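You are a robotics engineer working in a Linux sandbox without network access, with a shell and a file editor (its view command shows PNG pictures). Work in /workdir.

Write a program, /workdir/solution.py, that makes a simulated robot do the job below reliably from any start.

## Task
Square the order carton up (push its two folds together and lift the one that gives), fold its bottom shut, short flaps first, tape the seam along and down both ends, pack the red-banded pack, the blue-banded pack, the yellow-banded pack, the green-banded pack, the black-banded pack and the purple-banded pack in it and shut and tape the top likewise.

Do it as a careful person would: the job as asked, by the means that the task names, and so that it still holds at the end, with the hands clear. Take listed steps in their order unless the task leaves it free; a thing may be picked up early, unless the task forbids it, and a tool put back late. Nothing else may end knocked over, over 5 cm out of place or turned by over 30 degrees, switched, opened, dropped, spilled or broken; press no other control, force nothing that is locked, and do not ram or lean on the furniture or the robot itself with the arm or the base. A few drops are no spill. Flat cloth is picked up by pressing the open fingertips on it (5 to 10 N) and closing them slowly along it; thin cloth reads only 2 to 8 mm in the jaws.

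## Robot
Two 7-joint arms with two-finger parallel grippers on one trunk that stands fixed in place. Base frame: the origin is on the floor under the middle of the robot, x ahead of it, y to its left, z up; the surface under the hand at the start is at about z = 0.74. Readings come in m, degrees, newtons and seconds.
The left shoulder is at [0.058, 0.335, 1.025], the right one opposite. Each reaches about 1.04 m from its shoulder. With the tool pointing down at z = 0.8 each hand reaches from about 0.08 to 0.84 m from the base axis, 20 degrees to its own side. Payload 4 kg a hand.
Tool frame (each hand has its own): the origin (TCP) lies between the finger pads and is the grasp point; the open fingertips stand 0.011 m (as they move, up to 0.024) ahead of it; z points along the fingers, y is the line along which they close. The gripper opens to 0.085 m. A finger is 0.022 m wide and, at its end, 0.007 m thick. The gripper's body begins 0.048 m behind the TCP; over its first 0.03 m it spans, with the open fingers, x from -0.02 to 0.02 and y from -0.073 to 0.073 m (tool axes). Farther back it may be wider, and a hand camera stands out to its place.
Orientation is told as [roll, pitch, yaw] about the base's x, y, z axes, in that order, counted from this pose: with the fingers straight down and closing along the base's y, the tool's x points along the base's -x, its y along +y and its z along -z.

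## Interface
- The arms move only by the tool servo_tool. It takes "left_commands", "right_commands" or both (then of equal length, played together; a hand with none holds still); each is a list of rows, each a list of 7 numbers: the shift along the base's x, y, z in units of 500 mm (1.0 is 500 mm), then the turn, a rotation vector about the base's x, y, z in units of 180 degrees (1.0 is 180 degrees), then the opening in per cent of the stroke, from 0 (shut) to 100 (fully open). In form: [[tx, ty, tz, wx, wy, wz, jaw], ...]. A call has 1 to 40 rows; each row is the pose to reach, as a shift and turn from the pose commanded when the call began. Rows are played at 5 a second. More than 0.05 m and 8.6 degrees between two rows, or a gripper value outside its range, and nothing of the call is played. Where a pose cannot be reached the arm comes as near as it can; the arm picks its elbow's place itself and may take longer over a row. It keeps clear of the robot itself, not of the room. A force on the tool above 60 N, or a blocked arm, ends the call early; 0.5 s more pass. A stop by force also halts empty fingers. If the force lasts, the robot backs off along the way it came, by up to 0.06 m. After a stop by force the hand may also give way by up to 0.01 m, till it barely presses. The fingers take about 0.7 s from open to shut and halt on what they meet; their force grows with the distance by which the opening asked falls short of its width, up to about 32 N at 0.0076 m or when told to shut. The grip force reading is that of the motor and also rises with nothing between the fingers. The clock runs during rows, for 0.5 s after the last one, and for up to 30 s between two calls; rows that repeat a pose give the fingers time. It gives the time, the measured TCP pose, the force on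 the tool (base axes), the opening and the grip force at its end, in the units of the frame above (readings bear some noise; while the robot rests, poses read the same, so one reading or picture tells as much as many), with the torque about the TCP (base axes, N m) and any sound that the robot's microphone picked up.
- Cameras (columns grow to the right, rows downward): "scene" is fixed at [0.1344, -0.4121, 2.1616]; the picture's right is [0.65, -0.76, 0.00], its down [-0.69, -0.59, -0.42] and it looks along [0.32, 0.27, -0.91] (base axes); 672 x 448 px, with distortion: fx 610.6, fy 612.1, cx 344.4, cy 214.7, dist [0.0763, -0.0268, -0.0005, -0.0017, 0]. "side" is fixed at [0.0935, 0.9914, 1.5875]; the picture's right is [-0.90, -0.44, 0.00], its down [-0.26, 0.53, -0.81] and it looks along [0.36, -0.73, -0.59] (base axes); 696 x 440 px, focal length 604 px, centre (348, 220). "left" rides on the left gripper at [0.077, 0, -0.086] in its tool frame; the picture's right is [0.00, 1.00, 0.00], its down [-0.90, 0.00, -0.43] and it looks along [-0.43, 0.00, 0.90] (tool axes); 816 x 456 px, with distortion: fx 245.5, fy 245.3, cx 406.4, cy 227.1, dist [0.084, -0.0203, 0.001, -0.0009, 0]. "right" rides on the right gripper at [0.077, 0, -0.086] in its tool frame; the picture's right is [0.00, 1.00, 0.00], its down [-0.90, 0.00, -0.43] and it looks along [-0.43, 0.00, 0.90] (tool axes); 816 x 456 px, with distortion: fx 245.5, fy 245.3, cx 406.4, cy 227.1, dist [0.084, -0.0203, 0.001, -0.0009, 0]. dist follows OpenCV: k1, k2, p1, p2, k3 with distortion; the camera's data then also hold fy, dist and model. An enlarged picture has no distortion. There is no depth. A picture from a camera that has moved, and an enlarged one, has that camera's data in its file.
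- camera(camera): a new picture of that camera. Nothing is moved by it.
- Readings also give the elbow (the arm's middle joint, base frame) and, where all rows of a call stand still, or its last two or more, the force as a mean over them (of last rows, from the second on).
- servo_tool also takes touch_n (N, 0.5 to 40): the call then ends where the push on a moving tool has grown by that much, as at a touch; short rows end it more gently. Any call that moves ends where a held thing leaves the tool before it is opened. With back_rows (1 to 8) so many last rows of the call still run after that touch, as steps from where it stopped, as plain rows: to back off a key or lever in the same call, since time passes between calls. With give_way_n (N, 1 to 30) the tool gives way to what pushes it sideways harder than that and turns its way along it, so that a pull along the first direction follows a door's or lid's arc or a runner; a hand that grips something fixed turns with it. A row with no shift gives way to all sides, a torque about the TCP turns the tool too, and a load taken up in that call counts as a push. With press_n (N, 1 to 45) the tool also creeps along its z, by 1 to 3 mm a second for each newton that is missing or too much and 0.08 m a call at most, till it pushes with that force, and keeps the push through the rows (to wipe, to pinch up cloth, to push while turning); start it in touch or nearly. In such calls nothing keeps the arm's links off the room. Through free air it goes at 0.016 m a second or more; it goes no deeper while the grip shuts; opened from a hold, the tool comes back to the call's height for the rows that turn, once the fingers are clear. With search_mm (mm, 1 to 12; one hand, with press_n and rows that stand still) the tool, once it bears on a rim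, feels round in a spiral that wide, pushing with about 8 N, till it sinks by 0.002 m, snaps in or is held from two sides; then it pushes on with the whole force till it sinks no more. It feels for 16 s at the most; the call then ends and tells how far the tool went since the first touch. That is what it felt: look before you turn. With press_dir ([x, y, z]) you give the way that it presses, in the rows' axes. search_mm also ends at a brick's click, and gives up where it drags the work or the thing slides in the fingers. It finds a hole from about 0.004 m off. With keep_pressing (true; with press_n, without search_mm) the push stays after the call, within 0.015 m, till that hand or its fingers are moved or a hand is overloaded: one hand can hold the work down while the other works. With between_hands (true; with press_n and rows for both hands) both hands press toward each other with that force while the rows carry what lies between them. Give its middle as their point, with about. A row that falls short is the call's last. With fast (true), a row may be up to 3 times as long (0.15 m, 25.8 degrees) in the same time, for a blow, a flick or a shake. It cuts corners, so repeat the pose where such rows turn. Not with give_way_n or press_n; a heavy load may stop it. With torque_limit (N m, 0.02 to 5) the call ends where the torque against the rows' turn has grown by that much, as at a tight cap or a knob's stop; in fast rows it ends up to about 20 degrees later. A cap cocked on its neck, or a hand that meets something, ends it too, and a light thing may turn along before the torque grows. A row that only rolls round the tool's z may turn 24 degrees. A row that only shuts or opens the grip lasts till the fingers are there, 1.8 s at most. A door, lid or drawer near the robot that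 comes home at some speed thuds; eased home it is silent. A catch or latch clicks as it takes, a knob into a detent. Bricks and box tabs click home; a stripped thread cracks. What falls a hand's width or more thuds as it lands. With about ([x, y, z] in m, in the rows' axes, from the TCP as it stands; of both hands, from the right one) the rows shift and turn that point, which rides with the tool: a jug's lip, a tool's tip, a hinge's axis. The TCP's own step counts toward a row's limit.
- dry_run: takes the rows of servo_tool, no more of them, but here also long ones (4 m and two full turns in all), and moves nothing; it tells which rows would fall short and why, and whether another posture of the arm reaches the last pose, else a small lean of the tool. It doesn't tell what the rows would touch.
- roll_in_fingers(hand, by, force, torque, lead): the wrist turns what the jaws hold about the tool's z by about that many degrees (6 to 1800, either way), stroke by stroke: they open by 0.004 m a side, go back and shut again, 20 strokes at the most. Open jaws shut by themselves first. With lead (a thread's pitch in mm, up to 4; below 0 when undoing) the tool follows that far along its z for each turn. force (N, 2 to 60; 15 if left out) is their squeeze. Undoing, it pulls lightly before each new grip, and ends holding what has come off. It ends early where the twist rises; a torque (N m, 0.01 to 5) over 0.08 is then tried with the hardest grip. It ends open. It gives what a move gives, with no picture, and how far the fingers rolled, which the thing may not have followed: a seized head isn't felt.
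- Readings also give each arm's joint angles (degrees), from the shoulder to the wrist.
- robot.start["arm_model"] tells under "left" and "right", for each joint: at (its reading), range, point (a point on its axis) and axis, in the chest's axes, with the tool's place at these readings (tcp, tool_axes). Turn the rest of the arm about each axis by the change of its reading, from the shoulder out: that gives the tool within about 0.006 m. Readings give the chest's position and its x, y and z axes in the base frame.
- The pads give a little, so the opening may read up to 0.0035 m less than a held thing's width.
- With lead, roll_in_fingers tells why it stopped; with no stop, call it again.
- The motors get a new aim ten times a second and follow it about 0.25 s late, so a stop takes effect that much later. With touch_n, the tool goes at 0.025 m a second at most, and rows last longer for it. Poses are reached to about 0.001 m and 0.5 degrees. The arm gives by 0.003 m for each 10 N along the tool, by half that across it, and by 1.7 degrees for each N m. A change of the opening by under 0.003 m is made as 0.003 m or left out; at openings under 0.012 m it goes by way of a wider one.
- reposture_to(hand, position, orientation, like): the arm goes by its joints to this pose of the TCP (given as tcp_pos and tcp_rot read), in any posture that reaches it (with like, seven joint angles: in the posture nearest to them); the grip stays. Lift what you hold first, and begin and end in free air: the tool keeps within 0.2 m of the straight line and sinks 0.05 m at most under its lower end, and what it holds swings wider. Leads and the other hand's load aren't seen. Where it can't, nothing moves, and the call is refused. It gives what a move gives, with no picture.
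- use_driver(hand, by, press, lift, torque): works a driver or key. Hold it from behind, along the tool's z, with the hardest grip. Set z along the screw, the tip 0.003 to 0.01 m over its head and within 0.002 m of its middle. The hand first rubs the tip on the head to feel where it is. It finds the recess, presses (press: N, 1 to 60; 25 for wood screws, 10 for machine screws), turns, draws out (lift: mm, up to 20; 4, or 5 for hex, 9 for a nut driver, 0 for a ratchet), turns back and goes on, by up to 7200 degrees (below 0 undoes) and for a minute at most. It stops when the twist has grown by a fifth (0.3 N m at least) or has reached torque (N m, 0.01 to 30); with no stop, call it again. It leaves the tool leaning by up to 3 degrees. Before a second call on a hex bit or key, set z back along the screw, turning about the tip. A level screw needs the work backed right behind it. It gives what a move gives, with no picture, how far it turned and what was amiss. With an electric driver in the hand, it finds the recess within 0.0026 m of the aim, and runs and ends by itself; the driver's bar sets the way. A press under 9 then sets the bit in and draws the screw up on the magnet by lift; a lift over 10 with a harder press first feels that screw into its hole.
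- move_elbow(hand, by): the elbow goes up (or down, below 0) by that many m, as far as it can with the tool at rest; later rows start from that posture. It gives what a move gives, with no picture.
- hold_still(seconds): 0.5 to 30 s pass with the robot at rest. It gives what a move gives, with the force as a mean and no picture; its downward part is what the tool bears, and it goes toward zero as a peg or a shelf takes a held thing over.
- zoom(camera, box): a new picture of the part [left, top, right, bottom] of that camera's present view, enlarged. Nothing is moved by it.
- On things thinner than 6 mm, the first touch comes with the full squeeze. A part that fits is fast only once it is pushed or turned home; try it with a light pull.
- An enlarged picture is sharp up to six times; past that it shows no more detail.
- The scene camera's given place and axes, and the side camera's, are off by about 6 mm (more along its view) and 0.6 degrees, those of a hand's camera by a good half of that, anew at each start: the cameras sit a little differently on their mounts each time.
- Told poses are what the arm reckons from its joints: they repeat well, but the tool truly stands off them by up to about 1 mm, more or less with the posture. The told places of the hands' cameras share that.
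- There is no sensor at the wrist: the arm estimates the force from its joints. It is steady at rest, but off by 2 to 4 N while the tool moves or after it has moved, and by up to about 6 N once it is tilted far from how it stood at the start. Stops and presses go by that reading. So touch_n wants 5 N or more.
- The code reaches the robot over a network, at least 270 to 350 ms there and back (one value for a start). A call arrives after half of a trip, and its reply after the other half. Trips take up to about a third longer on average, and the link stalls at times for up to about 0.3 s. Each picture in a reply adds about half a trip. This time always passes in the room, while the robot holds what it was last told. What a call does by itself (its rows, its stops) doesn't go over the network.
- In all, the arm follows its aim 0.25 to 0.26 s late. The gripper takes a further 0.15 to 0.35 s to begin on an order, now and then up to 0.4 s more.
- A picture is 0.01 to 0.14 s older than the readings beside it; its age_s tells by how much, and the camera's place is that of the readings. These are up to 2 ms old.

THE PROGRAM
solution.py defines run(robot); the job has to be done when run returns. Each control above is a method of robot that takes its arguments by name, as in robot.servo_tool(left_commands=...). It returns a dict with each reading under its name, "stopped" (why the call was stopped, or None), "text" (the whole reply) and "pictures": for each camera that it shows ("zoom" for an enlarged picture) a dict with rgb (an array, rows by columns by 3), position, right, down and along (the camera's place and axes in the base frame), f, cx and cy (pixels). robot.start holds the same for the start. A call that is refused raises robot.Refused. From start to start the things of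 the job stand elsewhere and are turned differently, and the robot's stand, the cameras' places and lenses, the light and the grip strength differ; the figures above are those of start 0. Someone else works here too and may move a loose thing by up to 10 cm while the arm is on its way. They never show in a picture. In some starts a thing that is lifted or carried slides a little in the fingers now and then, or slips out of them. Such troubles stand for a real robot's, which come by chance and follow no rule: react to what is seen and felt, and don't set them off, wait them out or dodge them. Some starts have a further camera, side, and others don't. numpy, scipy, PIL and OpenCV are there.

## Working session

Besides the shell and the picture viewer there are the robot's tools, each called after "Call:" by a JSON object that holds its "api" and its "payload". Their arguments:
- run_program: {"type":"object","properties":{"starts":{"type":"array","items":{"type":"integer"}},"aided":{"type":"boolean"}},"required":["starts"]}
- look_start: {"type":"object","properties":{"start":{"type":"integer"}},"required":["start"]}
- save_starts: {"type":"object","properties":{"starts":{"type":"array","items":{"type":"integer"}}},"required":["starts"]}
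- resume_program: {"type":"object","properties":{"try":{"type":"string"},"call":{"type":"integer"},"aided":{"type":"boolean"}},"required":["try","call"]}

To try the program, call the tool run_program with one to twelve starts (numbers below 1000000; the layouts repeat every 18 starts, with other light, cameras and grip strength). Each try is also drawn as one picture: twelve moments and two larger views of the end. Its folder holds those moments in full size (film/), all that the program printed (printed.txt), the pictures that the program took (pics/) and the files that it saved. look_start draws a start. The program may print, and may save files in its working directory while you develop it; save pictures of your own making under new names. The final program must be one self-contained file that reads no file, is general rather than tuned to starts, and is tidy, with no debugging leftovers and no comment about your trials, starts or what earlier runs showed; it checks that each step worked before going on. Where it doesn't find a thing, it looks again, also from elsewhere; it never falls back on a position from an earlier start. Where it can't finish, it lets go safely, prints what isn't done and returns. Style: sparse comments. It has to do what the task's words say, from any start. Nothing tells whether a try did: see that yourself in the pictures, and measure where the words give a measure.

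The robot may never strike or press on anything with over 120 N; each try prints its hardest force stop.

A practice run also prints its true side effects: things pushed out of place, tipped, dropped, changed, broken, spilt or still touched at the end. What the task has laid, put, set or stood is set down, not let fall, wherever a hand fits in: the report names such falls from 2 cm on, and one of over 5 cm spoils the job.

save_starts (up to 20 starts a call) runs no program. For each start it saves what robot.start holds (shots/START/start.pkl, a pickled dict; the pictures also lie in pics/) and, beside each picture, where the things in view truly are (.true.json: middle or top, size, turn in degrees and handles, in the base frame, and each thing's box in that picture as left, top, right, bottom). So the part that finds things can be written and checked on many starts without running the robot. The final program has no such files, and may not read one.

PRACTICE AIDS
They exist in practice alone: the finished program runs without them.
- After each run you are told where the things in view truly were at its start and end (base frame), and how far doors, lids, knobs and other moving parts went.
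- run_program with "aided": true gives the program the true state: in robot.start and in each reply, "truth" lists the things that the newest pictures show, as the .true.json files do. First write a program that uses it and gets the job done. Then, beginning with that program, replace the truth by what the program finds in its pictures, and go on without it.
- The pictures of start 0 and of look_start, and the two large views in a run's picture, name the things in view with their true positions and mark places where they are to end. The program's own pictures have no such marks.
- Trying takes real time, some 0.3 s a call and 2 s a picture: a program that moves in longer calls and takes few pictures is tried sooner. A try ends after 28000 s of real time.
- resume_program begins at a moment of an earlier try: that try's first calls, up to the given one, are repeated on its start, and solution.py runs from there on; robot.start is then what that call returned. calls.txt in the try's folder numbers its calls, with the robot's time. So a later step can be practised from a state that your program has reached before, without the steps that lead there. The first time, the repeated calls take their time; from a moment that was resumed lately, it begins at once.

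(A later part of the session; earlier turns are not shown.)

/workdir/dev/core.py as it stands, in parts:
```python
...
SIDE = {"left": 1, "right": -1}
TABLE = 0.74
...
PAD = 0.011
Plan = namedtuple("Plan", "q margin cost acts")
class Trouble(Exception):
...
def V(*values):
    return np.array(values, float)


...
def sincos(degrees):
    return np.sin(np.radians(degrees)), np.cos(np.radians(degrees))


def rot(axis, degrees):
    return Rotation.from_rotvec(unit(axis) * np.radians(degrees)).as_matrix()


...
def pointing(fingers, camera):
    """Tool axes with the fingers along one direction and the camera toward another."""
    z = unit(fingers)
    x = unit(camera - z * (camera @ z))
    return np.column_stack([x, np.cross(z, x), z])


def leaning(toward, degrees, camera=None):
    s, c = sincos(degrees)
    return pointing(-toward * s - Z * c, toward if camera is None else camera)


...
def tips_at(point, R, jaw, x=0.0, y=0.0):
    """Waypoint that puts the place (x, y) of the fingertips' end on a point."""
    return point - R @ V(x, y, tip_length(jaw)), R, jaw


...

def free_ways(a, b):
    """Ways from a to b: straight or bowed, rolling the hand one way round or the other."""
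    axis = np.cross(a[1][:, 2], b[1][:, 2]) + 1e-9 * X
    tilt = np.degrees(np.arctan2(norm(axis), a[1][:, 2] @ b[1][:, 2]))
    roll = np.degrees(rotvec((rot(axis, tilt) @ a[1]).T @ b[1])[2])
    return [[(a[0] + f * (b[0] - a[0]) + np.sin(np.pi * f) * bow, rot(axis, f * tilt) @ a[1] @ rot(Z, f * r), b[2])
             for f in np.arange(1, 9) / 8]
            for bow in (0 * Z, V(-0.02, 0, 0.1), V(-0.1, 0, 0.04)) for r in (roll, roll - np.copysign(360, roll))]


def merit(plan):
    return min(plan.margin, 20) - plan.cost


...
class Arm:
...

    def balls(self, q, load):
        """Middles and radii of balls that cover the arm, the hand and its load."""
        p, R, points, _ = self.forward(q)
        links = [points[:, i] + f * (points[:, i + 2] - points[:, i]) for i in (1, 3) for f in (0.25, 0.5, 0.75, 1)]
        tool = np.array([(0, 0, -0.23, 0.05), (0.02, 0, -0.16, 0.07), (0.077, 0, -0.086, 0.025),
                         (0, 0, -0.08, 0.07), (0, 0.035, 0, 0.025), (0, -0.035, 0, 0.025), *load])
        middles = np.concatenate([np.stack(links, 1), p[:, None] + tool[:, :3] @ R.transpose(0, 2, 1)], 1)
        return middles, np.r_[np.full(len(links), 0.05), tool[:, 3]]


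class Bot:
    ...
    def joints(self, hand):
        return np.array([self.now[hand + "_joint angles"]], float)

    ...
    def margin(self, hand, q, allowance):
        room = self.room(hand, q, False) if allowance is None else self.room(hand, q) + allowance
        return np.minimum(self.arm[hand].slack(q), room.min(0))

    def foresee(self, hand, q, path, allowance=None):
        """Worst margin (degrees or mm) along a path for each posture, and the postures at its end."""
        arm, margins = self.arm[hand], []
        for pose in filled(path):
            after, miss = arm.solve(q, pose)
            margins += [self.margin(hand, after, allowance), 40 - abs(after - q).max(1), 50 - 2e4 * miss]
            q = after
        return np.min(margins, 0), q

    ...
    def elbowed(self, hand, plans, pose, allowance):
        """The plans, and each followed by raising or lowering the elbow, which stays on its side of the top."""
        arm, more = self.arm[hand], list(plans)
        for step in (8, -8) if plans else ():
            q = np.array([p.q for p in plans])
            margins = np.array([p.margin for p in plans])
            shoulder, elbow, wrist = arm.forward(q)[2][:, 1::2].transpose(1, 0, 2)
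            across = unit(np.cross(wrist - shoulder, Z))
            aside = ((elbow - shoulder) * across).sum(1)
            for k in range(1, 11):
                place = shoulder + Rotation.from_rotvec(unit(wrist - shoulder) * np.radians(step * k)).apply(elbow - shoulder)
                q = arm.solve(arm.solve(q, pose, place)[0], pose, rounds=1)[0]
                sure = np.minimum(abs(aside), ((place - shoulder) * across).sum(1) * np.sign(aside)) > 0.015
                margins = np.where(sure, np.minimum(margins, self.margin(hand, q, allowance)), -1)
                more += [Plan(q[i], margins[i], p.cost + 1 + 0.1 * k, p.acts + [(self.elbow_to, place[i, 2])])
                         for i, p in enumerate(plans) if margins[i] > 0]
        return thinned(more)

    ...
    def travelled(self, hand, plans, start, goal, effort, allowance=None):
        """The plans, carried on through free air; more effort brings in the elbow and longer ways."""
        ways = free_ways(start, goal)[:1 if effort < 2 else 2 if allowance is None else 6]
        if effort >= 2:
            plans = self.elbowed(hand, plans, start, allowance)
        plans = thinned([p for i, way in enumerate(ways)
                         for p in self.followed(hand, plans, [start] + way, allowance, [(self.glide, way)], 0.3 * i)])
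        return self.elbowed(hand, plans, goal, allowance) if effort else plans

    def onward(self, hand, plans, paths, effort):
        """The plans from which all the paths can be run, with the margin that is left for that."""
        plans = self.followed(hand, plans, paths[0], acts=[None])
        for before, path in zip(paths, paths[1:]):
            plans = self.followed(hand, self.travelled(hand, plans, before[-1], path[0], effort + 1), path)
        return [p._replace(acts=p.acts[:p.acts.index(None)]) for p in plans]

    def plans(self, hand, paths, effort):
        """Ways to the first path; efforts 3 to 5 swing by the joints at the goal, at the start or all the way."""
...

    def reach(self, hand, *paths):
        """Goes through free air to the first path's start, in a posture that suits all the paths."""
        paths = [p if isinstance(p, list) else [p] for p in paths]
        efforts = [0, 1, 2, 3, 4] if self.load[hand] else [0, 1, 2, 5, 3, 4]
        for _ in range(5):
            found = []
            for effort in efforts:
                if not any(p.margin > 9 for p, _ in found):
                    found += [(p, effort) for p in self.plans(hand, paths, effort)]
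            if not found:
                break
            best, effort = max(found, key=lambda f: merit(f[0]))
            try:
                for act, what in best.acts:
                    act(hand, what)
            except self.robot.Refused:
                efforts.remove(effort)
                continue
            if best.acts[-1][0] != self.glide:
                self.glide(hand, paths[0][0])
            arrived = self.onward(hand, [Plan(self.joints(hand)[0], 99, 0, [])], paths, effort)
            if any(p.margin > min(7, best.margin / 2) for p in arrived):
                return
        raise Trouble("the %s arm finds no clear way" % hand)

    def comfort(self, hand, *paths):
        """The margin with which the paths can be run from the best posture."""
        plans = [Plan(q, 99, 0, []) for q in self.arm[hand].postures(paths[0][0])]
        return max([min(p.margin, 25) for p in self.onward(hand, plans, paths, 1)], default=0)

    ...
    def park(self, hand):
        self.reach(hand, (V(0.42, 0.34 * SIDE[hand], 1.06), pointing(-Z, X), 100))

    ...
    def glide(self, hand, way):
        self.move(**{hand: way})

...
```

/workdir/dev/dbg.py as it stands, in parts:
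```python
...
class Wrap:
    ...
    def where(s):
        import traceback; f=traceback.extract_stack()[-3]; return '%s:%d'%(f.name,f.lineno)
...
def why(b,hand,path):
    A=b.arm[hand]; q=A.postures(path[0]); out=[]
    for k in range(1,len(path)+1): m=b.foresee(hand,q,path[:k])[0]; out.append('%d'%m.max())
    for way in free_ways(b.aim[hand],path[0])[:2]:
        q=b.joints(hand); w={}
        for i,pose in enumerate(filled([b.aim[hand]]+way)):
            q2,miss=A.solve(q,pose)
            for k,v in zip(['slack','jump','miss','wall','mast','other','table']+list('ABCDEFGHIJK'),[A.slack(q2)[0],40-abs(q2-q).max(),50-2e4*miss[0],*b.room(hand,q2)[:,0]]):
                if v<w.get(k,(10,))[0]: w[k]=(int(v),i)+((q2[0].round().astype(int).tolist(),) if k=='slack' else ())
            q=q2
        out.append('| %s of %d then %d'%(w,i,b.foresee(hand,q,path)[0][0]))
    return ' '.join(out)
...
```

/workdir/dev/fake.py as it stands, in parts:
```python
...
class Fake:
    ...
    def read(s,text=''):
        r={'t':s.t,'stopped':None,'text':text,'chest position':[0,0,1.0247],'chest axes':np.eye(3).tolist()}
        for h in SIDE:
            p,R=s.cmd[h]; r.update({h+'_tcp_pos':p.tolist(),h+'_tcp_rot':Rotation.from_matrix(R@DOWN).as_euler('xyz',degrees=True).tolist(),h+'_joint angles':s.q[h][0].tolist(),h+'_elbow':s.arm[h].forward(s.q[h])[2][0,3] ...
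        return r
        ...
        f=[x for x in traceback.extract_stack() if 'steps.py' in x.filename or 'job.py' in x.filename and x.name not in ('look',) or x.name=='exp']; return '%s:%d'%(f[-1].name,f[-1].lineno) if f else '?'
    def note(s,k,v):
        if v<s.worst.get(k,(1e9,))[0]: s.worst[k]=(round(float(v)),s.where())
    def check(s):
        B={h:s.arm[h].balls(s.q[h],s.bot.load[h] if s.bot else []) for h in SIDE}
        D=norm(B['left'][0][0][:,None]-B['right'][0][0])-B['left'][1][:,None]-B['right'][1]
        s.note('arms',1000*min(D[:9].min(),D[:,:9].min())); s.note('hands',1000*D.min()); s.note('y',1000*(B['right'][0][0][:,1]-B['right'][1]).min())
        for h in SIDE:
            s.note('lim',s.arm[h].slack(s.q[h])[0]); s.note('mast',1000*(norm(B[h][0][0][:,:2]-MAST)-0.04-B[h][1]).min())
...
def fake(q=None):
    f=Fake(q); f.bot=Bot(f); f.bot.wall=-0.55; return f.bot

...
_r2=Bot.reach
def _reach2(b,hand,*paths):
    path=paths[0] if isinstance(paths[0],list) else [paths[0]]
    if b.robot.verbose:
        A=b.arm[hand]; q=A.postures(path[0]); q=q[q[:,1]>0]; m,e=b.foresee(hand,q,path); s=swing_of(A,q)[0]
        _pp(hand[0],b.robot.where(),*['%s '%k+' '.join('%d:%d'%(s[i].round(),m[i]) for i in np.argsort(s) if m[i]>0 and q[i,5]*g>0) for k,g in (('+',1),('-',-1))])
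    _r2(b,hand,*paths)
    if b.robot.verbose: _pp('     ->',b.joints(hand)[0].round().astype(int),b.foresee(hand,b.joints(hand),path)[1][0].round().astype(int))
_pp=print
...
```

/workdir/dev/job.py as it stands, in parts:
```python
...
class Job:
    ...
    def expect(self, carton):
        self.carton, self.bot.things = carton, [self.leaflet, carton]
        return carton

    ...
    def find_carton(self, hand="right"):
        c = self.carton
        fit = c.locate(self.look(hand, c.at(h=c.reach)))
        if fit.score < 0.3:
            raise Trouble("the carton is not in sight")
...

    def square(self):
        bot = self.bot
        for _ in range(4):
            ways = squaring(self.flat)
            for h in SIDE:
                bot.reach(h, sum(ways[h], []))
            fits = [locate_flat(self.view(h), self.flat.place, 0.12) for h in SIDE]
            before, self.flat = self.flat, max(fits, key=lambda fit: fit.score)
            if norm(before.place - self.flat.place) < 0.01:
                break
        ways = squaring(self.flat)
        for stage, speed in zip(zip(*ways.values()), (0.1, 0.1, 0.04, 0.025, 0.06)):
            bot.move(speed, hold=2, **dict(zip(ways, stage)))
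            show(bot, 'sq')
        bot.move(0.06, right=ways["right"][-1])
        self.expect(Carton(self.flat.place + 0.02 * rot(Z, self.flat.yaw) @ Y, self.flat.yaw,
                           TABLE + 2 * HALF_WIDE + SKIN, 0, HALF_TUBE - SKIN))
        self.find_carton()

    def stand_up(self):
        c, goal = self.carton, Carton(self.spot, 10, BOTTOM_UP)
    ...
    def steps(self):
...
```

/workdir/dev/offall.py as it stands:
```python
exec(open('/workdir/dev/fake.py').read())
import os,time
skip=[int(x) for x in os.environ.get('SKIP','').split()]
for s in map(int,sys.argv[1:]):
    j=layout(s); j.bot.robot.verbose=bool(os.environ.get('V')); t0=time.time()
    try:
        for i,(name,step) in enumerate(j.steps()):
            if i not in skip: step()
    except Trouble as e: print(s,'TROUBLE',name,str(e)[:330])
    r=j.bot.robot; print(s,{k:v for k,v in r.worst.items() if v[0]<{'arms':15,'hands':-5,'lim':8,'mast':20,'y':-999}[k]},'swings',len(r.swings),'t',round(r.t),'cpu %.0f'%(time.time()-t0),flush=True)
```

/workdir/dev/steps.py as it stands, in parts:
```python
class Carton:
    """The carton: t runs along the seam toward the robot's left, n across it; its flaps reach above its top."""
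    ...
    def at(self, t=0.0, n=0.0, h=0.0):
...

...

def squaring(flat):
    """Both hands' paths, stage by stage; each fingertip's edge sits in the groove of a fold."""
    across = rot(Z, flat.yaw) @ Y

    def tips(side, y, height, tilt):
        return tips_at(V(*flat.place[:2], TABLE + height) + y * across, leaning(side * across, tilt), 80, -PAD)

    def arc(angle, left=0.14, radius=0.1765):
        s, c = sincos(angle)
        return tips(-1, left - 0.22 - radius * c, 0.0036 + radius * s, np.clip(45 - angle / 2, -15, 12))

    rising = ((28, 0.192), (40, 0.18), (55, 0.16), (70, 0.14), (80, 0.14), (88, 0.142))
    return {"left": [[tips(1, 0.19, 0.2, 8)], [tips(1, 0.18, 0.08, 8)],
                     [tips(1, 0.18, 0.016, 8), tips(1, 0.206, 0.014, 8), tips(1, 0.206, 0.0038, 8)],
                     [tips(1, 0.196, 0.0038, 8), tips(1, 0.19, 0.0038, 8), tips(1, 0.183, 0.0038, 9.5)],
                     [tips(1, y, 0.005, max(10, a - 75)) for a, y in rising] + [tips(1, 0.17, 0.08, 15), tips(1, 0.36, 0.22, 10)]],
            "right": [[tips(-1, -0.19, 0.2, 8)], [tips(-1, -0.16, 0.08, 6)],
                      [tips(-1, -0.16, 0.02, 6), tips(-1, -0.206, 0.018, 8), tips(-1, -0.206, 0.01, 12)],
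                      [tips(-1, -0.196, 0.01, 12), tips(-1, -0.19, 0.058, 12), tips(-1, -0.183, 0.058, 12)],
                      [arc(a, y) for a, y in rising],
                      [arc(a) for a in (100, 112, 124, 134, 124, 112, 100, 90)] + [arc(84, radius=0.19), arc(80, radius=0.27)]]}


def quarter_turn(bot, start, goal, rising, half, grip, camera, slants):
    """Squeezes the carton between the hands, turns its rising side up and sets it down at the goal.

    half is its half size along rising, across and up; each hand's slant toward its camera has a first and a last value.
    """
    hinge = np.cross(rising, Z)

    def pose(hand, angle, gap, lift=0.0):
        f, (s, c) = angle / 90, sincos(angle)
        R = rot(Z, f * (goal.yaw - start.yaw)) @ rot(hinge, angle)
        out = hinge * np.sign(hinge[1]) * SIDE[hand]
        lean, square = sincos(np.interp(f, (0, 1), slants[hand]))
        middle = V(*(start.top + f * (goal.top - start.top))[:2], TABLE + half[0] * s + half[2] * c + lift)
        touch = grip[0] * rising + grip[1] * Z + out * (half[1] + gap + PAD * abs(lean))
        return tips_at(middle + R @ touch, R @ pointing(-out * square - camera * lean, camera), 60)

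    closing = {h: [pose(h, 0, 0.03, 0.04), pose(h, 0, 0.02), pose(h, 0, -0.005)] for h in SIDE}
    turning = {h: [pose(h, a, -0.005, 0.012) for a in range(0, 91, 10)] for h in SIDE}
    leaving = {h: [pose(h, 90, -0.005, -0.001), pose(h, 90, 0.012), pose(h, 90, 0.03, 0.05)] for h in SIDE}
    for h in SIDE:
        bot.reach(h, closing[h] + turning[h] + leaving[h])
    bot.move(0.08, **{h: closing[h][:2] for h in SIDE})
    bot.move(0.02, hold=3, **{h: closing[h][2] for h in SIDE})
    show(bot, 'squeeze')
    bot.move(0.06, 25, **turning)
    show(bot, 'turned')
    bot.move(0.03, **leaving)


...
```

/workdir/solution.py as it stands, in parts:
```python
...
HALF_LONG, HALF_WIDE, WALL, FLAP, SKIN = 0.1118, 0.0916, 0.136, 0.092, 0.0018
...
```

```bash
cd /workdir; sed -n '143p;158p' dev/job.py; python3 - <<'E'
s=open('dev/core.py').read()
s=s.replace('''            margins += [self.margin(hand, after, allowance), 40 - abs(after - q).max(1), 50 - 2e4 * miss]
''','''            straight = abs(after[:, [1, 5]]).min(1)
            margins += [self.margin(hand, after, allowance), 40 - abs(after - q).max(1), 50 - 2e4 * miss, 1 + straight]
''')
open('dev/core.py','w').write(s)
E
time ./off 0 2 3 4 5 6 7 8 9 10 11 12 13 14 15 16 17 | cut -c1-260
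```

```text
        bot.move(0.1, right=onto[:2])
        bot.reach("right", lift[::-1] + [gun_grasp(gun, 0)])
2 TROUBLE turn it upright the left arm finds no clear way at find_carton:58: 37 | {'B': (-14, 6), 'slack': (-28, 24, [204, -28, 161, 56, 15, 90, -39])} of 24 then -28 | {'slack': (-200, 56, [238, -34, 234, 54, -25, 93, -375]), 'B': (-20, 11)} of 56 then -200
2 {'hands': (-15, 'fold_flaps:142')} swings 24 t 405 cpu 26
0 TROUBLE turn it upright the left arm finds no clear way at find_carton:58: 37 | {'B': (-14, 6), 'slack': (-28, 24, [204, -28, 161, 56, 15, 90, -39])} of 24 then -28 | {'slack': (-200, 56, [238, -34, 234, 54, -25, 93, -375]), 'B': (-20, 11)} of 56 then -200
0 {'hands': (-15, 'fold_flaps:142')} swings 17 t 390 cpu 28
3 TROUBLE square the carton the left arm finds no clear way at square:68: 39 35 35 35 35 35 35 35 35 35 35 35 35 35 35 -572 | {} of 16 then -678 | {'slack': (-85, 64, [1, 72, -92, 26, 76, 106, 261])} of 64 then -669
3 {} swings 2 t 42 cpu 5
4 TROUBLE square the carton the right arm finds no clear way at square:68: 38 34 34 34 34 34 34 34 34 34 34 34 33 -55 -386 -779 -1104 -1255 -1267 -1267 -1267 -1267 -1267 -1267 | {} of 16 then -1276 | {'wall': (-38, 22), 'slack': (-79, 64, [10, 72, -91, 17, 77,
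4 {} swings 2 t 44 cpu 6
5 TROUBLE square the carton the right arm finds no clear way at square:68: 39 37 37 36 36 36 36 36 36 36 36 36 36 35 31 -204 -636 -843 -843 -843 -843 -843 -843 -843 | {} of 24 then -845 | {'wall': (-26, 28), 'slack': (-47, 56, [-8, 70, -94, 56, 70, 99, 223])} 
5 {} swings 2 t 41 cpu 6
7 TROUBLE square the carton the left arm finds no clear way at square:68: 39 36 36 36 36 36 36 36 36 36 36 36 36 36 36 -629 | {} of 16 then -638 | {'slack': (-111, 64, [0, 54, 2, 37, -9, 91, 287])} of 64 then -685
7 {} swings 2 t 40 cpu 5
8 TROUBLE stand it bottom up FAKE left limit at quarter_turn:87 q=[ -21.   34.  -33.  125.  266.   27. -209.] miss 0.000 p=[0.4982 0.0847 0.9161]
8 {'lim': (-91, 'quarter_turn:87')} swings 4 t 99 cpu 4
6 TROUBLE turn it upright the left arm finds no clear way at find_carton:58: 36 | {'B': (-14, 6), 'slack': (-27, 24, [202, -27, 160, 58, 15, 89, -39])} of 24 then -27 | {'slack': (-200, 56, [239, -33, 234, 56, -24, 92, -375]), 'B': (-20, 11)} of 56 then -200
6 {'hands': (-15, 'fold_flaps:142'), 'lim': (4, 'find_carton:58')} swings 22 t 399 cpu 28
10 TROUBLE square the carton the right arm finds no clear way at square:68: 39 37 37 36 36 36 36 36 36 36 36 36 36 36 31 -223 -653 -868 -868 -868 -868 -868 -868 -868 | {} of 24 then -871 | {'wall': (7, 23), 'slack': (-52, 56, [-9, 71, -96, 51, 72, 101, 228])} 
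10 {} swings 3 t 50 cpu 6
9 TROUBLE turn it upright the left arm finds no clear way at find_carton:58: 37 | {'B': (-14, 6), 'slack': (-28, 24, [204, -28, 161, 56, 15, 90, -39])} of 24 then -28 | {'slack': (-200, 56, [238, -34, 234, 54, -25, 93, -375]), 'B': (-20, 11)} of 56 then -200
9 {'hands': (-15, 'fold_flaps:142')} swings 22 t 398 cpu 24
11 TROUBLE turn it upright the left arm finds no clear way at find_carton:58: 37 | {'B': (-14, 6), 'slack': (-28, 24, [204, -28, 161, 56, 15, 90, -39])} of 24 then -28 | {'slack': (-200, 56, [238, -34, 234, 54, -25, 93, -375]), 'B': (-20, 11)} of 56 then -200
11 {'hands': (-15, 'fold_flaps:142')} swings 15 t 385 cpu 24
13 TROUBLE square the carton the right arm finds no clear way at square:68: 39 37 37 36 36 36 36 36 36 36 36 36 35 35 32 28 -242 -504 -504 -504 -504 -504 -504 -504 | {} of 24 then -507 | {'wall': (-30, 31), 'slack': (-29, 56, [-14, 69, -99, 73, 69, 97, 204])} 
13 {} swings 2 t 41 cpu 6
12 TROUBLE turn it upright the left arm finds no clear way at find_carton:58: 37 | {'B': (-14, 6), 'slack': (-28, 24, [204, -28, 161, 56, 15, 90, -39])} of 24 then -28 | {'slack': (-200, 56, [238, -34, 234, 54, -25, 93, -375]), 'B': (-20, 11)} of 56 then -200
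12 {'hands': (-15, 'fold_flaps:142')} swings 21 t 401 cpu 28
15 TROUBLE turn it upright the left arm finds no clear way at find_carton:58: 37 | {'B': (-14, 6), 'slack': (-28, 24, [204, -28, 161, 56, 15, 90, -39])} of 24 then -28 | {'slack': (-200, 56, [238, -34, 234, 54, -25, 93, -375]), 'B': (-20, 11)} of 56 then -200
15 {'hands': (-15, 'fold_flaps:142')} swings 16 t 375 cpu 20
16 TROUBLE turn it upright the left arm finds no clear way at find_carton:58: 37 | {'B': (-14, 6), 'slack': (-28, 24, [204, -28, 161, 56, 15, 90, -39])} of 24 then -28 | {'slack': (-200, 56, [238, -34, 234, 54, -25, 93, -375]), 'B': (-20, 11)} of 56 then -200
16 {'hands': (-15, 'fold_flaps:142')} swings 20 t 415 cpu 25
14 {'hands': (-15, 'fold_flaps:142'), 'lim': (5, 'slide_by_flap:102')} swings 35 t 886 cpu 54
17 TROUBLE turn it upright the right arm finds no clear way at quarter_turn:87: 39 36 36 36 36 36 36 35 34 33 32 32 32 32 32 32 | {'B': (-6, 6)} of 16 then -59 | {'B': (-11, 49), 'slack': (-90, 72, [-14, 56, -12, 120, 92, -81, 265])} of 72 then -93
17 {'hands': (-15, 'fold_flaps:142')} swings 17 t 337 cpu 23
real	2m51.022s
user	5m22.830s
sys	0m1.159s
```

```bash
cd /workdir; python3 - <<'E'
s=open('dev/steps.py').read()
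a=s.index('def squaring'); b=s.index('def quarter_turn')
s=s[:a]+'''def squaring(flat, tube):
    """Both hands' paths, stage by stage. Each fingertip's edge sits in the groove of a fold,
    and the carton is drawn to the tube's place while it opens."""
    def tips(side, y, height, tilt, f=0.0):
        across = rot(Z, flat.yaw + f * (tube.yaw - flat.yaw)) @ Y
        middle = flat.place + f * (tube.at(-0.09) - flat.place)
        return tips_at(V(*middle[:2], TABLE + height) + y * across, leaning(side * across, tilt), 80, -PAD)

    def arc(angle, f=1.0, radius=0.1765, pinch=0.0):
        s, c = sincos(angle)
        return tips(-1, -0.02 - pinch - radius * c, 0.0036 + radius * s, np.clip(45 - angle / 2, -15, 12), f)

    rising = ((28, 0), (36, 0.12), (44, 0.32), (53, 0.56), (62, 0.8), (71, 1), (80, 1), (87, 1))
    return {"left": [[tips(1, 0.19, 0.2, 8)], [tips(1, 0.18, 0.08, 8)],
                     [tips(1, 0.18, 0.016, 8), tips(1, 0.206, 0.014, 8), tips(1, 0.206, 0.0038, 8)],
                     [tips(1, 0.196, 0.0038, 8), tips(1, 0.19, 0.0038, 8), tips(1, 0.184, 0.0038, 9.5)],
                     [tips(1, 0.2, 0.005, 10, f) for _, f in rising] + [tips(1, 0.23, 0.06, 15, 1), tips(1, 0.4, 0.22, 10, 1)]],
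            "right": [[tips(-1, -0.19, 0.2, 8)], [tips(-1, -0.16, 0.08, 6)],
                      [tips(-1, -0.16, 0.02, 6), tips(-1, -0.206, 0.018, 8), tips(-1, -0.206, 0.01, 12)],
                      [tips(-1, -0.196, 0.01, 12), tips(-1, -0.19, 0.058, 12), tips(-1, -0.184, 0.058, 12)],
                      [arc(a, f) for a, f in rising],
                      [arc(a) for a in (100, 112, 124, 132, 124, 112, 100, 90)] + [arc(84, 1, 0.19), arc(80, 1, 0.27)]]}


'''.replace(", pinch=0.0","").replace(" - pinch","")+s[b:]
open('dev/steps.py','w').write(s)
s=open('dev/job.py').read()
s=s.replace('''        bot = self.bot
        for _ in range(4):
            ways = squaring(self.flat)''','''        bot = self.bot
        tube = Carton(self.spot - 0.02 * Y, 0, TABLE + 2 * HALF_WIDE + SKIN, 0, HALF_TUBE - SKIN)
        for _ in range(4):
            ways = squaring(self.flat, tube)''').replace("ways = squaring(self.flat)\n","ways = squaring(self.flat, tube)\n")
a=s.index("        self.expect(Carton(self.flat.place + 0.02"); b=s.index("        self.find_carton()\n\n    def stand_up")
s=s[:a]+"        self.expect(tube)\n"+s[b:]
open('dev/job.py','w').write(s)
s=open('dev/fake.py').read()
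s=s.replace("    if b.robot.verbose:\n        A=","    import os\n    b.robot.verbose=bool(os.environ.get('V')) and any(x.name in os.environ['V'].split() for x in traceback.extract_stack()); n0=len(b.robot.swings)\n    if b.robot.verbose:\n        A=")
s=s.replace("if m[i]>0 and q[i,5]*g>0","if m[i]>5 and round(s[i]/10)%2==0 and q[i,5]*g>0").replace("_pp('     ->',","_pp('     ->',[x.split(':')[0] for x in b.robot.swings[n0:]],")
open('dev/fake.py','w').write(s)
E
V="turn_over stand_up" ./off 0 | cut -c1-200
```

```text
l quarter_turn:88 + -20:21 0:35 20:34 - -20:21 0:35 20:34
     -> ['le', 'le'] [-34  50 -40  92 -28  54 113] [ -54   68  -53  127 -110   45  107]
r quarter_turn:88 + -40:12 -20:35 0:35 20:17 - -40:12 -20:35 0:35 20:17
     -> ['re'] [-34  52 -46  93 -23  49 107] [-40  68 -49  99 -73  48  63]
r settle:91 + -80:18 -60:39 -40:29 -20:17 0:8 20:14 39:27 59:39 79:21 - -80:18 -60:35 -40:23 -20:9 20:8 39:21 59:31 80:21
     -> [] [-23   9 -25  95   4  77  -2] [-23   9 -25  95   4  77  -2]
l find_carton:58 + -79:23 -59:34 -40:25 -20:16 -1:13 20:18 40:27 60:36 80:16 - -40:8 20:18 40:27 60:36 80:16
     -> [] [  -6   31  -86   67 -130  -92  114] [  -6   31  -86   67 -130  -92  114]
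l slide_by_flap:103 + -60:12 -40:26 -20:25 0:23 20:26 40:32 60:27 80:6 - 20:21 40:32 60:27 80:6
     -> [] [ -10   40  -78   69 -126  -93  114] [   4   36  -66   67 -133 -100   72]
l find_carton:58 + -79:23 -59:34 -40:25 -20:16 -1:13 20:18 40:27 60:36 80:16 - -40:8 20:18 40:27 60:36 80:16
     -> [] [  -6   31  -85   67 -130  -92  114] [  -6   31  -85   67 -130  -92  114]
l quarter_turn:88 + 0:26 20:23 40:15 - 
     -> ['l', 'le'] [141 -84 120  65 -26  76  24] [159 -56 153  62 -30  77 -71]
r quarter_turn:88 + -40:28 -20:31 0:32 20:12 - 
     -> [] [ -2  55   5 121 -92  94  85] [  2  45  12  82 -67  76 -56]
l quarter_turn:88 + -20:17 0:33 20:33 40:26 - 
     -> ['le', 'le'] [127 -72 130 117 -86  43  87] [162 -57 163  65 -37  76 -63]
r quarter_turn:88 + -40:26 -20:33 0:34 20:18 - 
     -> [] [-15  57  -6 112 -97  83  79] [ -1  47   5  84 -63  68 -55]
r settle:91 + -80:18 -60:39 -40:29 -20:17 0:8 20:14 39:27 59:39 79:21 - -80:18 -60:35 -40:23 -20:9 20:8 39:21 59:31 80:21
     -> ['r'] [-57  23 -78  94  22  81 -23] [-57  23 -78  94  22  81 -23]
l find_carton:58 + -80:17 -60:29 -40:35 -20:30 0:28 19:31 40:37 60:26 80:7 - -40:9 -20:7 19:16 39:33 60:26 80:7
0 TROUBLE turn it upright the left arm finds no clear way at find_carton:58: 37 | {'B': (-14, 6), 'slack': (-28, 24, [204, -28, 161, 56, 15, 90, -39])} of 24 then -28 | {'slack': (-200, 56, [238, -34,
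0 {'hands': (-15, 'fold_flaps:143')} swings 16 t 386 cpu 29
```

```bash
cd /workdir; python3 - <<'E'
s=open('dev/core.py').read()
s=s.replace('''def free_ways(a, b):''','''def free_ways(a, b, side):''')
s=s.replace('''    return [[(a[0] + f * (b[0] - a[0]) + np.sin(np.pi * f) * bow, rot(axis, f * tilt) @ a[1] @ rot(Z, f * r), b[2])
             for f in np.arange(1, 9) / 8]
            for bow in (0 * Z, V(-0.02, 0, 0.1), V(-0.1, 0, 0.04)) for r in (roll, roll - np.copysign(360, roll))]''','''    bows = 0 * Z, V(-0.02, 0, 0.1), V(-0.1, 0, 0.04), V(-0.02, 0.1 * side, 0.05)
    return [[(a[0] + f * (b[0] - a[0]) + 2 * np.sqrt(f - f * f) * bow, rot(axis, f * tilt) @ a[1] @ rot(Z, f * r), b[2])
             for f in np.arange(1, 9) / 8]
            for bow in bows for r in (roll, roll - np.copysign(360, roll))]''')
s=s.replace("free_ways(start, goal)[:1 if effort < 2 else 2 if allowance is None else 6]","free_ways(start, goal, SIDE[hand])[:1 if effort < 2 else 2 if allowance is None else None]")
s=s.replace('''def merit(plan):
    return min(plan.margin, 20) - plan.cost
''','''def awkwardness(q):
    """A shoulder or wrist that is bent backward leaves few ways on."""
    return 12 * (q[1] < 0) + 6 * (q[5] < 0)


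def merit(plan):
    return min(plan.margin, 20) - plan.cost - awkwardness(plan.q)
''')
s=s.replace("if not any(p.margin > 9 for p, _ in found):","if not any(p.margin > 9 and not awkwardness(p.q) for p, _ in found):")
s=s.replace('''                margins = np.where(sure, np.minimum(margins, self.margin(hand, q, allowance)), -1)''','''                margins = np.where(sure, np.min([margins, self.margin(hand, q, allowance), arm.bend(q)], 0), -1)''')
s=s.replace('''            straight = abs(after[:, [1, 5]]).min(1)
''','').replace("1 + straight]","arm.bend(after)]")
s=s.replace('''    def balls(self, q, load):''','''    def bend(self, q):
        """Degrees from a straight shoulder or wrist, where the arm's way cannot be foreseen."""
        return 1 + abs(q[:, [1, 5]]).min(1)

    def balls(self, q, load):''')
open('dev/core.py','w').write(s)
s=open('dev/dbg.py').read()
s=s.replace("free_ways(b.aim[hand],path[0])","free_ways(b.aim[hand],path[0],SIDE[hand])")
s=s.replace("    for k in range(1,len(path)+1): m=b.foresee(hand,q,path[:k])[0]; out.append('%d'%m.max())\n","    ms=[b.foresee(hand,q,path[:k])[0].max() for k in range(1,len(path)+1)]; bad=[k for k,m in enumerate(ms) if m<3]; out.append('bad %d/%d'%(bad[0],len(ms)) if bad else 'path %d'%ms[-1])\n    if bad: return out[0]\n")
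open('dev/dbg.py','w').write(s)
s=open('dev/offall.py').read()
s=s.replace("'hands':-5","'hands':-16").replace("print(s,'TROUBLE',name,str(e)[:330])","print(s,'TROUBLE',name,str(e).replace('arm finds no clear way','')[:170],end=' ')")
open('dev/offall.py','w').write(s)
E
time ./off 0 1 2 3 4 5 6 7 8 9 10 11 12 13 14 15 16 17 | cut -c1-260
```

```text
1 TROUBLE turn it upright the left  at find_carton:58: path 38 | {'B': (-14, 6), 'slack': (-22, 24, [198, -23, 156, 65, 16, 86, -40])} of 24 then -22 | {'slack': (-200, 56, [240, -27, 230, 63, -18 1 {'arms': (-95, 'tape:156'), 'hands': (-95, 'tape:156'), 'lim'
0 TROUBLE turn it upright the left  at find_carton:58: path 37 | {'B': (-14, 6), 'slack': (-28, 24, [204, -28, 161, 56, 15, 90, -39])} of 24 then -28 | {'slack': (-200, 56, [238, -34, 234, 54, -25 0 {} swings 15 t 387 cpu 46
3 TROUBLE turn it upright the left  at find_carton:58: path 37 | {'B': (-14, 6), 'slack': (-28, 24, [204, -28, 160, 56, 16, 90, -39])} of 24 then -28 | {'slack': (-200, 56, [238, -34, 234, 54, -25 3 {'arms': (-62, 'tape:156'), 'hands': (-62, 'tape:156')} swing
2 TROUBLE turn it upright the left  at find_carton:58: path 37 | {'B': (-14, 6), 'slack': (-28, 24, [204, -28, 161, 56, 15, 90, -39])} of 24 then -28 | {'slack': (-200, 56, [238, -34, 234, 54, -25 2 {} swings 20 t 396 cpu 47
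4 TROUBLE turn it upright the left  at find_carton:58: path 37 | {'B': (-14, 6), 'slack': (-28, 24, [204, -28, 161, 56, 15, 90, -39])} of 24 then -28 | {'slack': (-200, 56, [238, -34, 234, 54, -25 4 {'arms': (-66, 'tape:156'), 'hands': (-66, 'tape:156')} swing
5 TROUBLE turn it upright the left  at find_carton:58: path 37 | {'B': (-14, 6), 'slack': (-28, 24, [204, -28, 161, 56, 15, 90, -39])} of 24 then -28 | {'slack': (-200, 56, [238, -34, 234, 54, -25 5 {'arms': (-66, 'tape:156'), 'hands': (-66, 'tape:156')} swing
6 TROUBLE turn it upright the left  at find_carton:58: path 36 | {'B': (-14, 6), 'slack': (-26, 24, [202, -27, 159, 58, 16, 89, -40])} of 24 then -26 | {'slack': (-200, 56, [238, -32, 233, 56, -23 6 {'arms': (-45, 'tape:156'), 'hands': (-45, 'tape:156')} swing
7 TROUBLE turn it upright the left  at find_carton:58: path 38 | {'slack': (-29, 24, [205, -30, 163, 52, 15, 91, -37]), 'B': (-14, 6)} of 24 then -29 | {'slack': (-199, 56, [235, -36, 235, 50, -28 7 {'arms': (-63, 'tape:156'), 'hands': (-63, 'tape:156'), 'lim'
8 TROUBLE turn it upright the left  at find_carton:58: path 37 | {'B': (-14, 6), 'slack': (-28, 24, [204, -28, 160, 56, 16, 90, -39])} of 24 then -28 | {'slack': (-200, 56, [238, -34, 234, 54, -25 8 {'arms': (-62, 'tape:156'), 'hands': (-62, 'tape:156')} swing
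9 TROUBLE turn it upright the left  at find_carton:58: path 37 | {'B': (-14, 6), 'slack': (-28, 24, [204, -28, 160, 56, 16, 90, -39])} of 24 then -28 | {'slack': (-200, 56, [237, -34, 234, 54, -25 9 {} swings 22 t 397 cpu 45
10 TROUBLE turn it upright the left  at find_carton:58: path 37 | {'B': (-14, 6), 'slack': (-28, 24, [204, -28, 161, 56, 15, 90, -39])} of 24 then -28 | {'slack': (-200, 56, [238, -34, 234, 54, -25 10 {'arms': (-66, 'tape:156'), 'hands': (-66, 'tape:156')} swi
11 TROUBLE turn it upright the left  at find_carton:58: path 37 | {'B': (-14, 6), 'slack': (-28, 24, [204, -28, 161, 56, 15, 90, -39])} of 24 then -28 | {'slack': (-200, 56, [238, -34, 234, 54, -25 11 {} swings 11 t 367 cpu 41
12 TROUBLE turn it upright the left  at find_carton:58: path 37 | {'B': (-14, 6), 'slack': (-28, 24, [204, -28, 161, 56, 15, 90, -39])} of 24 then -28 | {'slack': (-200, 56, [238, -34, 234, 54, -25 12 {} swings 18 t 398 cpu 50
13 TROUBLE turn it upright the left  at find_carton:58: path 37 | {'B': (-14, 6), 'slack': (-28, 24, [204, -28, 161, 56, 15, 90, -39])} of 24 then -28 | {'slack': (-200, 56, [238, -34, 234, 54, -25 13 {'arms': (-66, 'tape:156'), 'hands': (-66, 'tape:156')} swi
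14 {'arms': (-77, 'tape:156'), 'hands': (-77, 'tape:156'), 'lim': (4, 'find_carton:58')} swings 36 t 895 cpu 67
15 TROUBLE turn it upright the left  at find_carton:58: path 37 | {'B': (-14, 6), 'slack': (-28, 24, [204, -28, 161, 56, 15, 90, -39])} of 24 then -28 | {'slack': (-200, 56, [238, -34, 234, 54, -25 15 {} swings 14 t 373 cpu 42
16 TROUBLE turn it upright the left  at find_carton:58: path 37 | {'B': (-14, 6), 'slack': (-28, 24, [204, -28, 160, 56, 16, 90, -39])} of 24 then -28 | {'slack': (-200, 56, [238, -34, 234, 54, -25 16 {'arms': (-62, 'tape:156'), 'hands': (-62, 'tape:156')} swi
17 TROUBLE turn it upright the left  at find_carton:58: path 37 | {'B': (-14, 6), 'slack': (-28, 24, [204, -28, 161, 56, 15, 90, -39])} of 24 then -28 | {'slack': (-200, 56, [238, -34, 234, 54, -25 17 {} swings 17 t 381 cpu 45
real	6m26.676s
user	12m37.062s
sys	0m2.015s
```

```bash
cd /workdir; sed -n '156p' dev/job.py; SKIP="6 7 8 9 10 11 12 13 14" V="tape turn_over" ./off 3 | cut -c1-150 | head -22
```

```text
        bot.move(0.08, right=away)
l tape:128 + -80:7 -59:20 -40:28 -20:16 0:10 - -80:7 -60:20 -40:29 -20:16 0:10 20:8 40:31 60:29 80:16
     -> [] [  83   30   93  102  -58   67 -114] [ 34  44  58  80 -67  90 -63]
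r find_carton:58 + -79:6 -59:21 -39:34 -19:37 1:35 21:36 40:36 60:27 80:14 - -79:6 -59:21 -39:34 -19:17 21:7 40:17 60:11 80:5
     -> [] [ 28  38 -35  43  29  97 -51] [ 28  38 -35  43  29  97 -51]
r find_gun:106 + -60:13 -40:39 -20:30 0:25 20:28 40:38 60:39 80:35 - -60:14 -40:27 -20:10 20:21 40:38 60:39 80:35
     -> [] [-30  29 -36  98  22  49 -14] [-30  29 -36  98  22  49 -14]
r tape:136 + -40:31 -20:17 40:15 60:20 - -40:32 -20:17 40:15 60:20
     -> [] [-28  32 -37 129 134  31  46] [-13  18 -22 115  79  17  95]
r tape:142 + -80:35 -60:23 -40:17 -20:14 0:13 20:15 40:25 60:19 - 20:15 40:25 60:19
     -> [] [-10  35 -37  52  -6  60  33] [ 19  14 -23  88  18  32   4]
r tape:158 + -40:22 -20:25 40:30 60:19 - -40:21 -20:24 40:30 60:19
     -> [] [-43  33 -67 115  92  41  90] [-37  65 -53 131 144  63  53]
l tape:168 + -39:26 -19:13 20:15 40:29 60:39 80:39 - -40:27 -20:9 20:15 40:29 60:39 80:39
     -> [] [ 110   27  106  108  -40   51 -127] [ 110   27  106  108  -40   51 -127]
r tape:168 + -80:34 -60:39 -40:39 -20:36 0:28 20:17 - -80:7 -60:5 -20:21 0:28 20:17
     -> [] [-15  65 -64  34  11  97  19] [-15  65 -64  34  11  97  19]
l quarter_turn:88 + 0:26 20:23 40:15 - 
     -> ['le'] [143 -81 127  65 -33  78  29] [161 -55 159  62 -35  79 -69]
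r quarter_turn:88 + -40:28 -20:31 0:32 20:12 - 
     -> ['re'] [-33  64 -38 120 -80  57  83] [-16  47 -20  81 -48  61 -66]
l quarter_turn:88 + -20:17 0:33 20:33 40:26 - 
     -> [] [125 -73 128 117 -85  41  87] [162 -57 162  65 -37  75 -64]
```

```bash
cd /workdir; python3 - <<'E'
s=open('dev/core.py').read()
s=s.replace('''    """A shoulder or wrist that is bent backward leaves few ways on."""
    return 12 * (q[1] < 0) + 6 * (q[5] < 0)''','''    """A shoulder or wrist that is bent backward, or an elbow turned in, leaves few ways on."""
    return 12 * (q[1] < 0) + 6 * (q[5] < 0) + 0.15 * max(q[2] - 25, 0)''')
a=s.index('    def reach(self'); b=s.index('    def comfort')
s=s[:a]+'''    def reach(self, hand, *paths, detour=True):
        """Goes through free air to the first path's start, in a posture that suits all the paths."""
        paths = [p if isinstance(p, list) else [p] for p in paths]
        efforts = [0, 1, 2, 3, 4] if self.load[hand] else [0, 1, 2, 5, 3, 4]
        for _ in range(6):
            found = []
            for effort in efforts:
                if not any(p.margin > 9 and awkwardness(p.q) < 3 for p, _ in found):
                    found += [(p, effort) for p in self.plans(hand, paths, effort)]
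            if detour and not self.load[hand] and not any(p.margin > 5 and awkwardness(p.q) < 5 for p, _ in found):
                self.park(hand)
                detour = False
                continue
            if not found:
                break
            best, effort = max(found, key=lambda f: merit(f[0]))
            try:
                for act, what in best.acts:
                    act(hand, what)
            except self.robot.Refused:
                efforts.remove(effort)
                continue
            if best.acts[-1][0] != self.glide:
                self.glide(hand, paths[0][0])
            arrived = self.onward(hand, [Plan(self.joints(hand)[0], 99, 0, [])], paths, effort)
            if any(p.margin > min(7, best.margin / 2) for p in arrived):
                return
        raise Trouble("the %s arm finds no clear way" % hand)

'''+s[b:]
s=s.replace("pointing(-Z, X), 100))","pointing(-Z, X), 100), detour=False)")
open('dev/core.py','w').write(s)
s=open('dev/fake.py').read()
s=s.replace("def _reach2(b,hand,*paths):","def _reach2(b,hand,*paths,**kw):").replace("_r2(b,hand,*paths)","_r2(b,hand,*paths,**kw)")
open('dev/fake.py','w').write(s)
E
time ./off 0 1 3 7 | cut -c1-200
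```

```text
1 TROUBLE fold the top FAKE left limit at fold_flaps:138 q=[ 17.  19. -13. 126.  77.   4. 105.] miss 0.009 p=[0.4939 0.0951 0.9178] 1 {'arms': (-50, 'tape:152'), 'hands': (-50, 'tape:152')} swings 28 
0 {'arms': (-40, 'tape:156'), 'hands': (-40, 'tape:156')} swings 32 t 870 cpu 72
3 TROUBLE pack the purple-banded pack the right  at pack:193: bad 0/4 3 {'arms': (-40, 'tape:156'), 'hands': (-40, 'tape:156')} swings 19 t 640 cpu 52
7 TROUBLE pack the green-banded pack the left  at pack:193: bad 0/4 7 {'arms': (-6, 'tape:152')} swings 25 t 574 cpu 57
real	2m10.326s
user	4m1.392s
sys	0m0.477s
```

```bash
cd /workdir; python3 - <<'E'
s=open('dev/fake.py').read()
s=s.replace("s.note('arms',1000*min(D[:9].min(),D[:,:9].min())); s.note('hands',1000*D.min());","s.note('hands',1000*D.min(),' %d-%d'%np.unravel_index(D.argmin(),D.shape));")
s=s.replace("def note(s,k,v):","def note(s,k,v,x=''):").replace("(round(float(v)),s.where())","(round(float(v)),s.where()+x)")
open('dev/fake.py','w').write(s)
E
SKIP="5 6 7 8 9 10 11 12 13 14" V=tape ./off 0 | cut -c1-150 | sed -n '1,2p;9,10p;$p'; SKIP="5 6 7 8 9 10 11 12 13 14" ./off 1
```

```text
l tape:128 + -80:7 -59:20 -40:28 -20:16 0:10 - -80:7 -60:20 -40:29 -20:16 0:10 20:8 40:31 60:29 80:16
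     -> [] [  82   23   84  102  -50   59 -120] [ 31  41  52  80 -63  86 -65]
r tape:142 + -80:35 -60:23 -40:17 -20:14 0:13 20:15 40:25 60:19 - 20:15 40:25 60:19
     -> ['re', 're', 'r'] [-12  36 -42  51  -2  60  31] [ 16  15 -27  87  20  33   2]
0 {'hands': (-40, 'tape:156 3-9')} swings 16 t 347 cpu 30
1 {'hands': (-50, 'tape:152 1-9')} swings 18 t 362 cpu 29
```

```bash
cd /workdir; cut -c1-150 runs/041*/printed.txt | head -16; grep " C " runs/029*/printed.txt | cut -c1-130 | tail -7
```

```text
  elbow right -0.01 [  15   27   37  137 -134   34  -38]
stick heard: rip -3.8 -4.3 0.0221 [ 1.   1.  17.7]
mid heard: rip, rip, rip, rip -0.5 4.9 0.0221 [ 2.2  0.8 16.9]
  C  #14 [0.594, 0.005, 0.961] -39.0 90 bbf=90 fbf=90 ftf=2 lbf=90 lw=88 rbf=90
eased heard: rip, rip, rip, rip -0.5 4.9 0.0221 [ 2.2  0.8 16.9]
  C  #16 [0.594, 0.005, 0.961] -39.0 90 bbf=90 fbf=90 ftf=2 lbf=90 lw=88 rbf=90
h2  -0.6 3.9 0.0221 [ 0.1  3.2 16.7]
  C  #18 [0.594, 0.005, 0.961] -39.0 90 bbf=90 btf=2 fbf=90 ftf=2 lbf=90 lw=88 rbf=90
edge heard: rip, rip, rip, rip 1.1 3.0 0.0221 [ 0.8  3.3 16.7]
down  3.9 -1.9 0.0221 [ 1.1  3.3 16.8]
  C  #21 [0.595, 0.005, 0.961] -39.0 90 bbf=90 btf=2 fbf=90 ftf=2 lbf=90 lw=88 rbf=90
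cut  4.7 -4.9 0.0221 [ 1.4  3.  16.7]
  #25 servo ['heard: snap']
cut heard: snap 6.5 -3.4 0.0221 [ 2.2  2.7 16.4]
off  3.0 -3.9 0.0221 [ 2.1  3.  16.5]
laid  1.6 0.8 0.0221 [ 0.9 -1.3 -2.3]
  C  #4 [0.591, 0.005, 0.961] -37.0 90 lbf=98 lw=89 rbf=99
  C  #6 [0.591, 0.004, 0.961] -38.0 90 lbf=52 lw=89 rbf=52
  C  #8 [0.591, 0.004, 0.961] -38.0 90 lbf=91 lw=89 rbf=89
  C  #11 [0.599, 0.013, 0.961] -38.0 90 btf=7 fbf=76 lbf=92 lw=89 rbf=89
  C  #15 [0.589, 0.0, 0.961] -38.0 90 bbf=88 btf=7 fbf=90 ftf=10 lbf=90 lw=88 rbf=90
  C  #17 [0.593, 0.004, 0.961] -39.0 90 bbf=45 btf=7 fbf=51 ftf=2 lbf=89 lw=88 rbf=88
```

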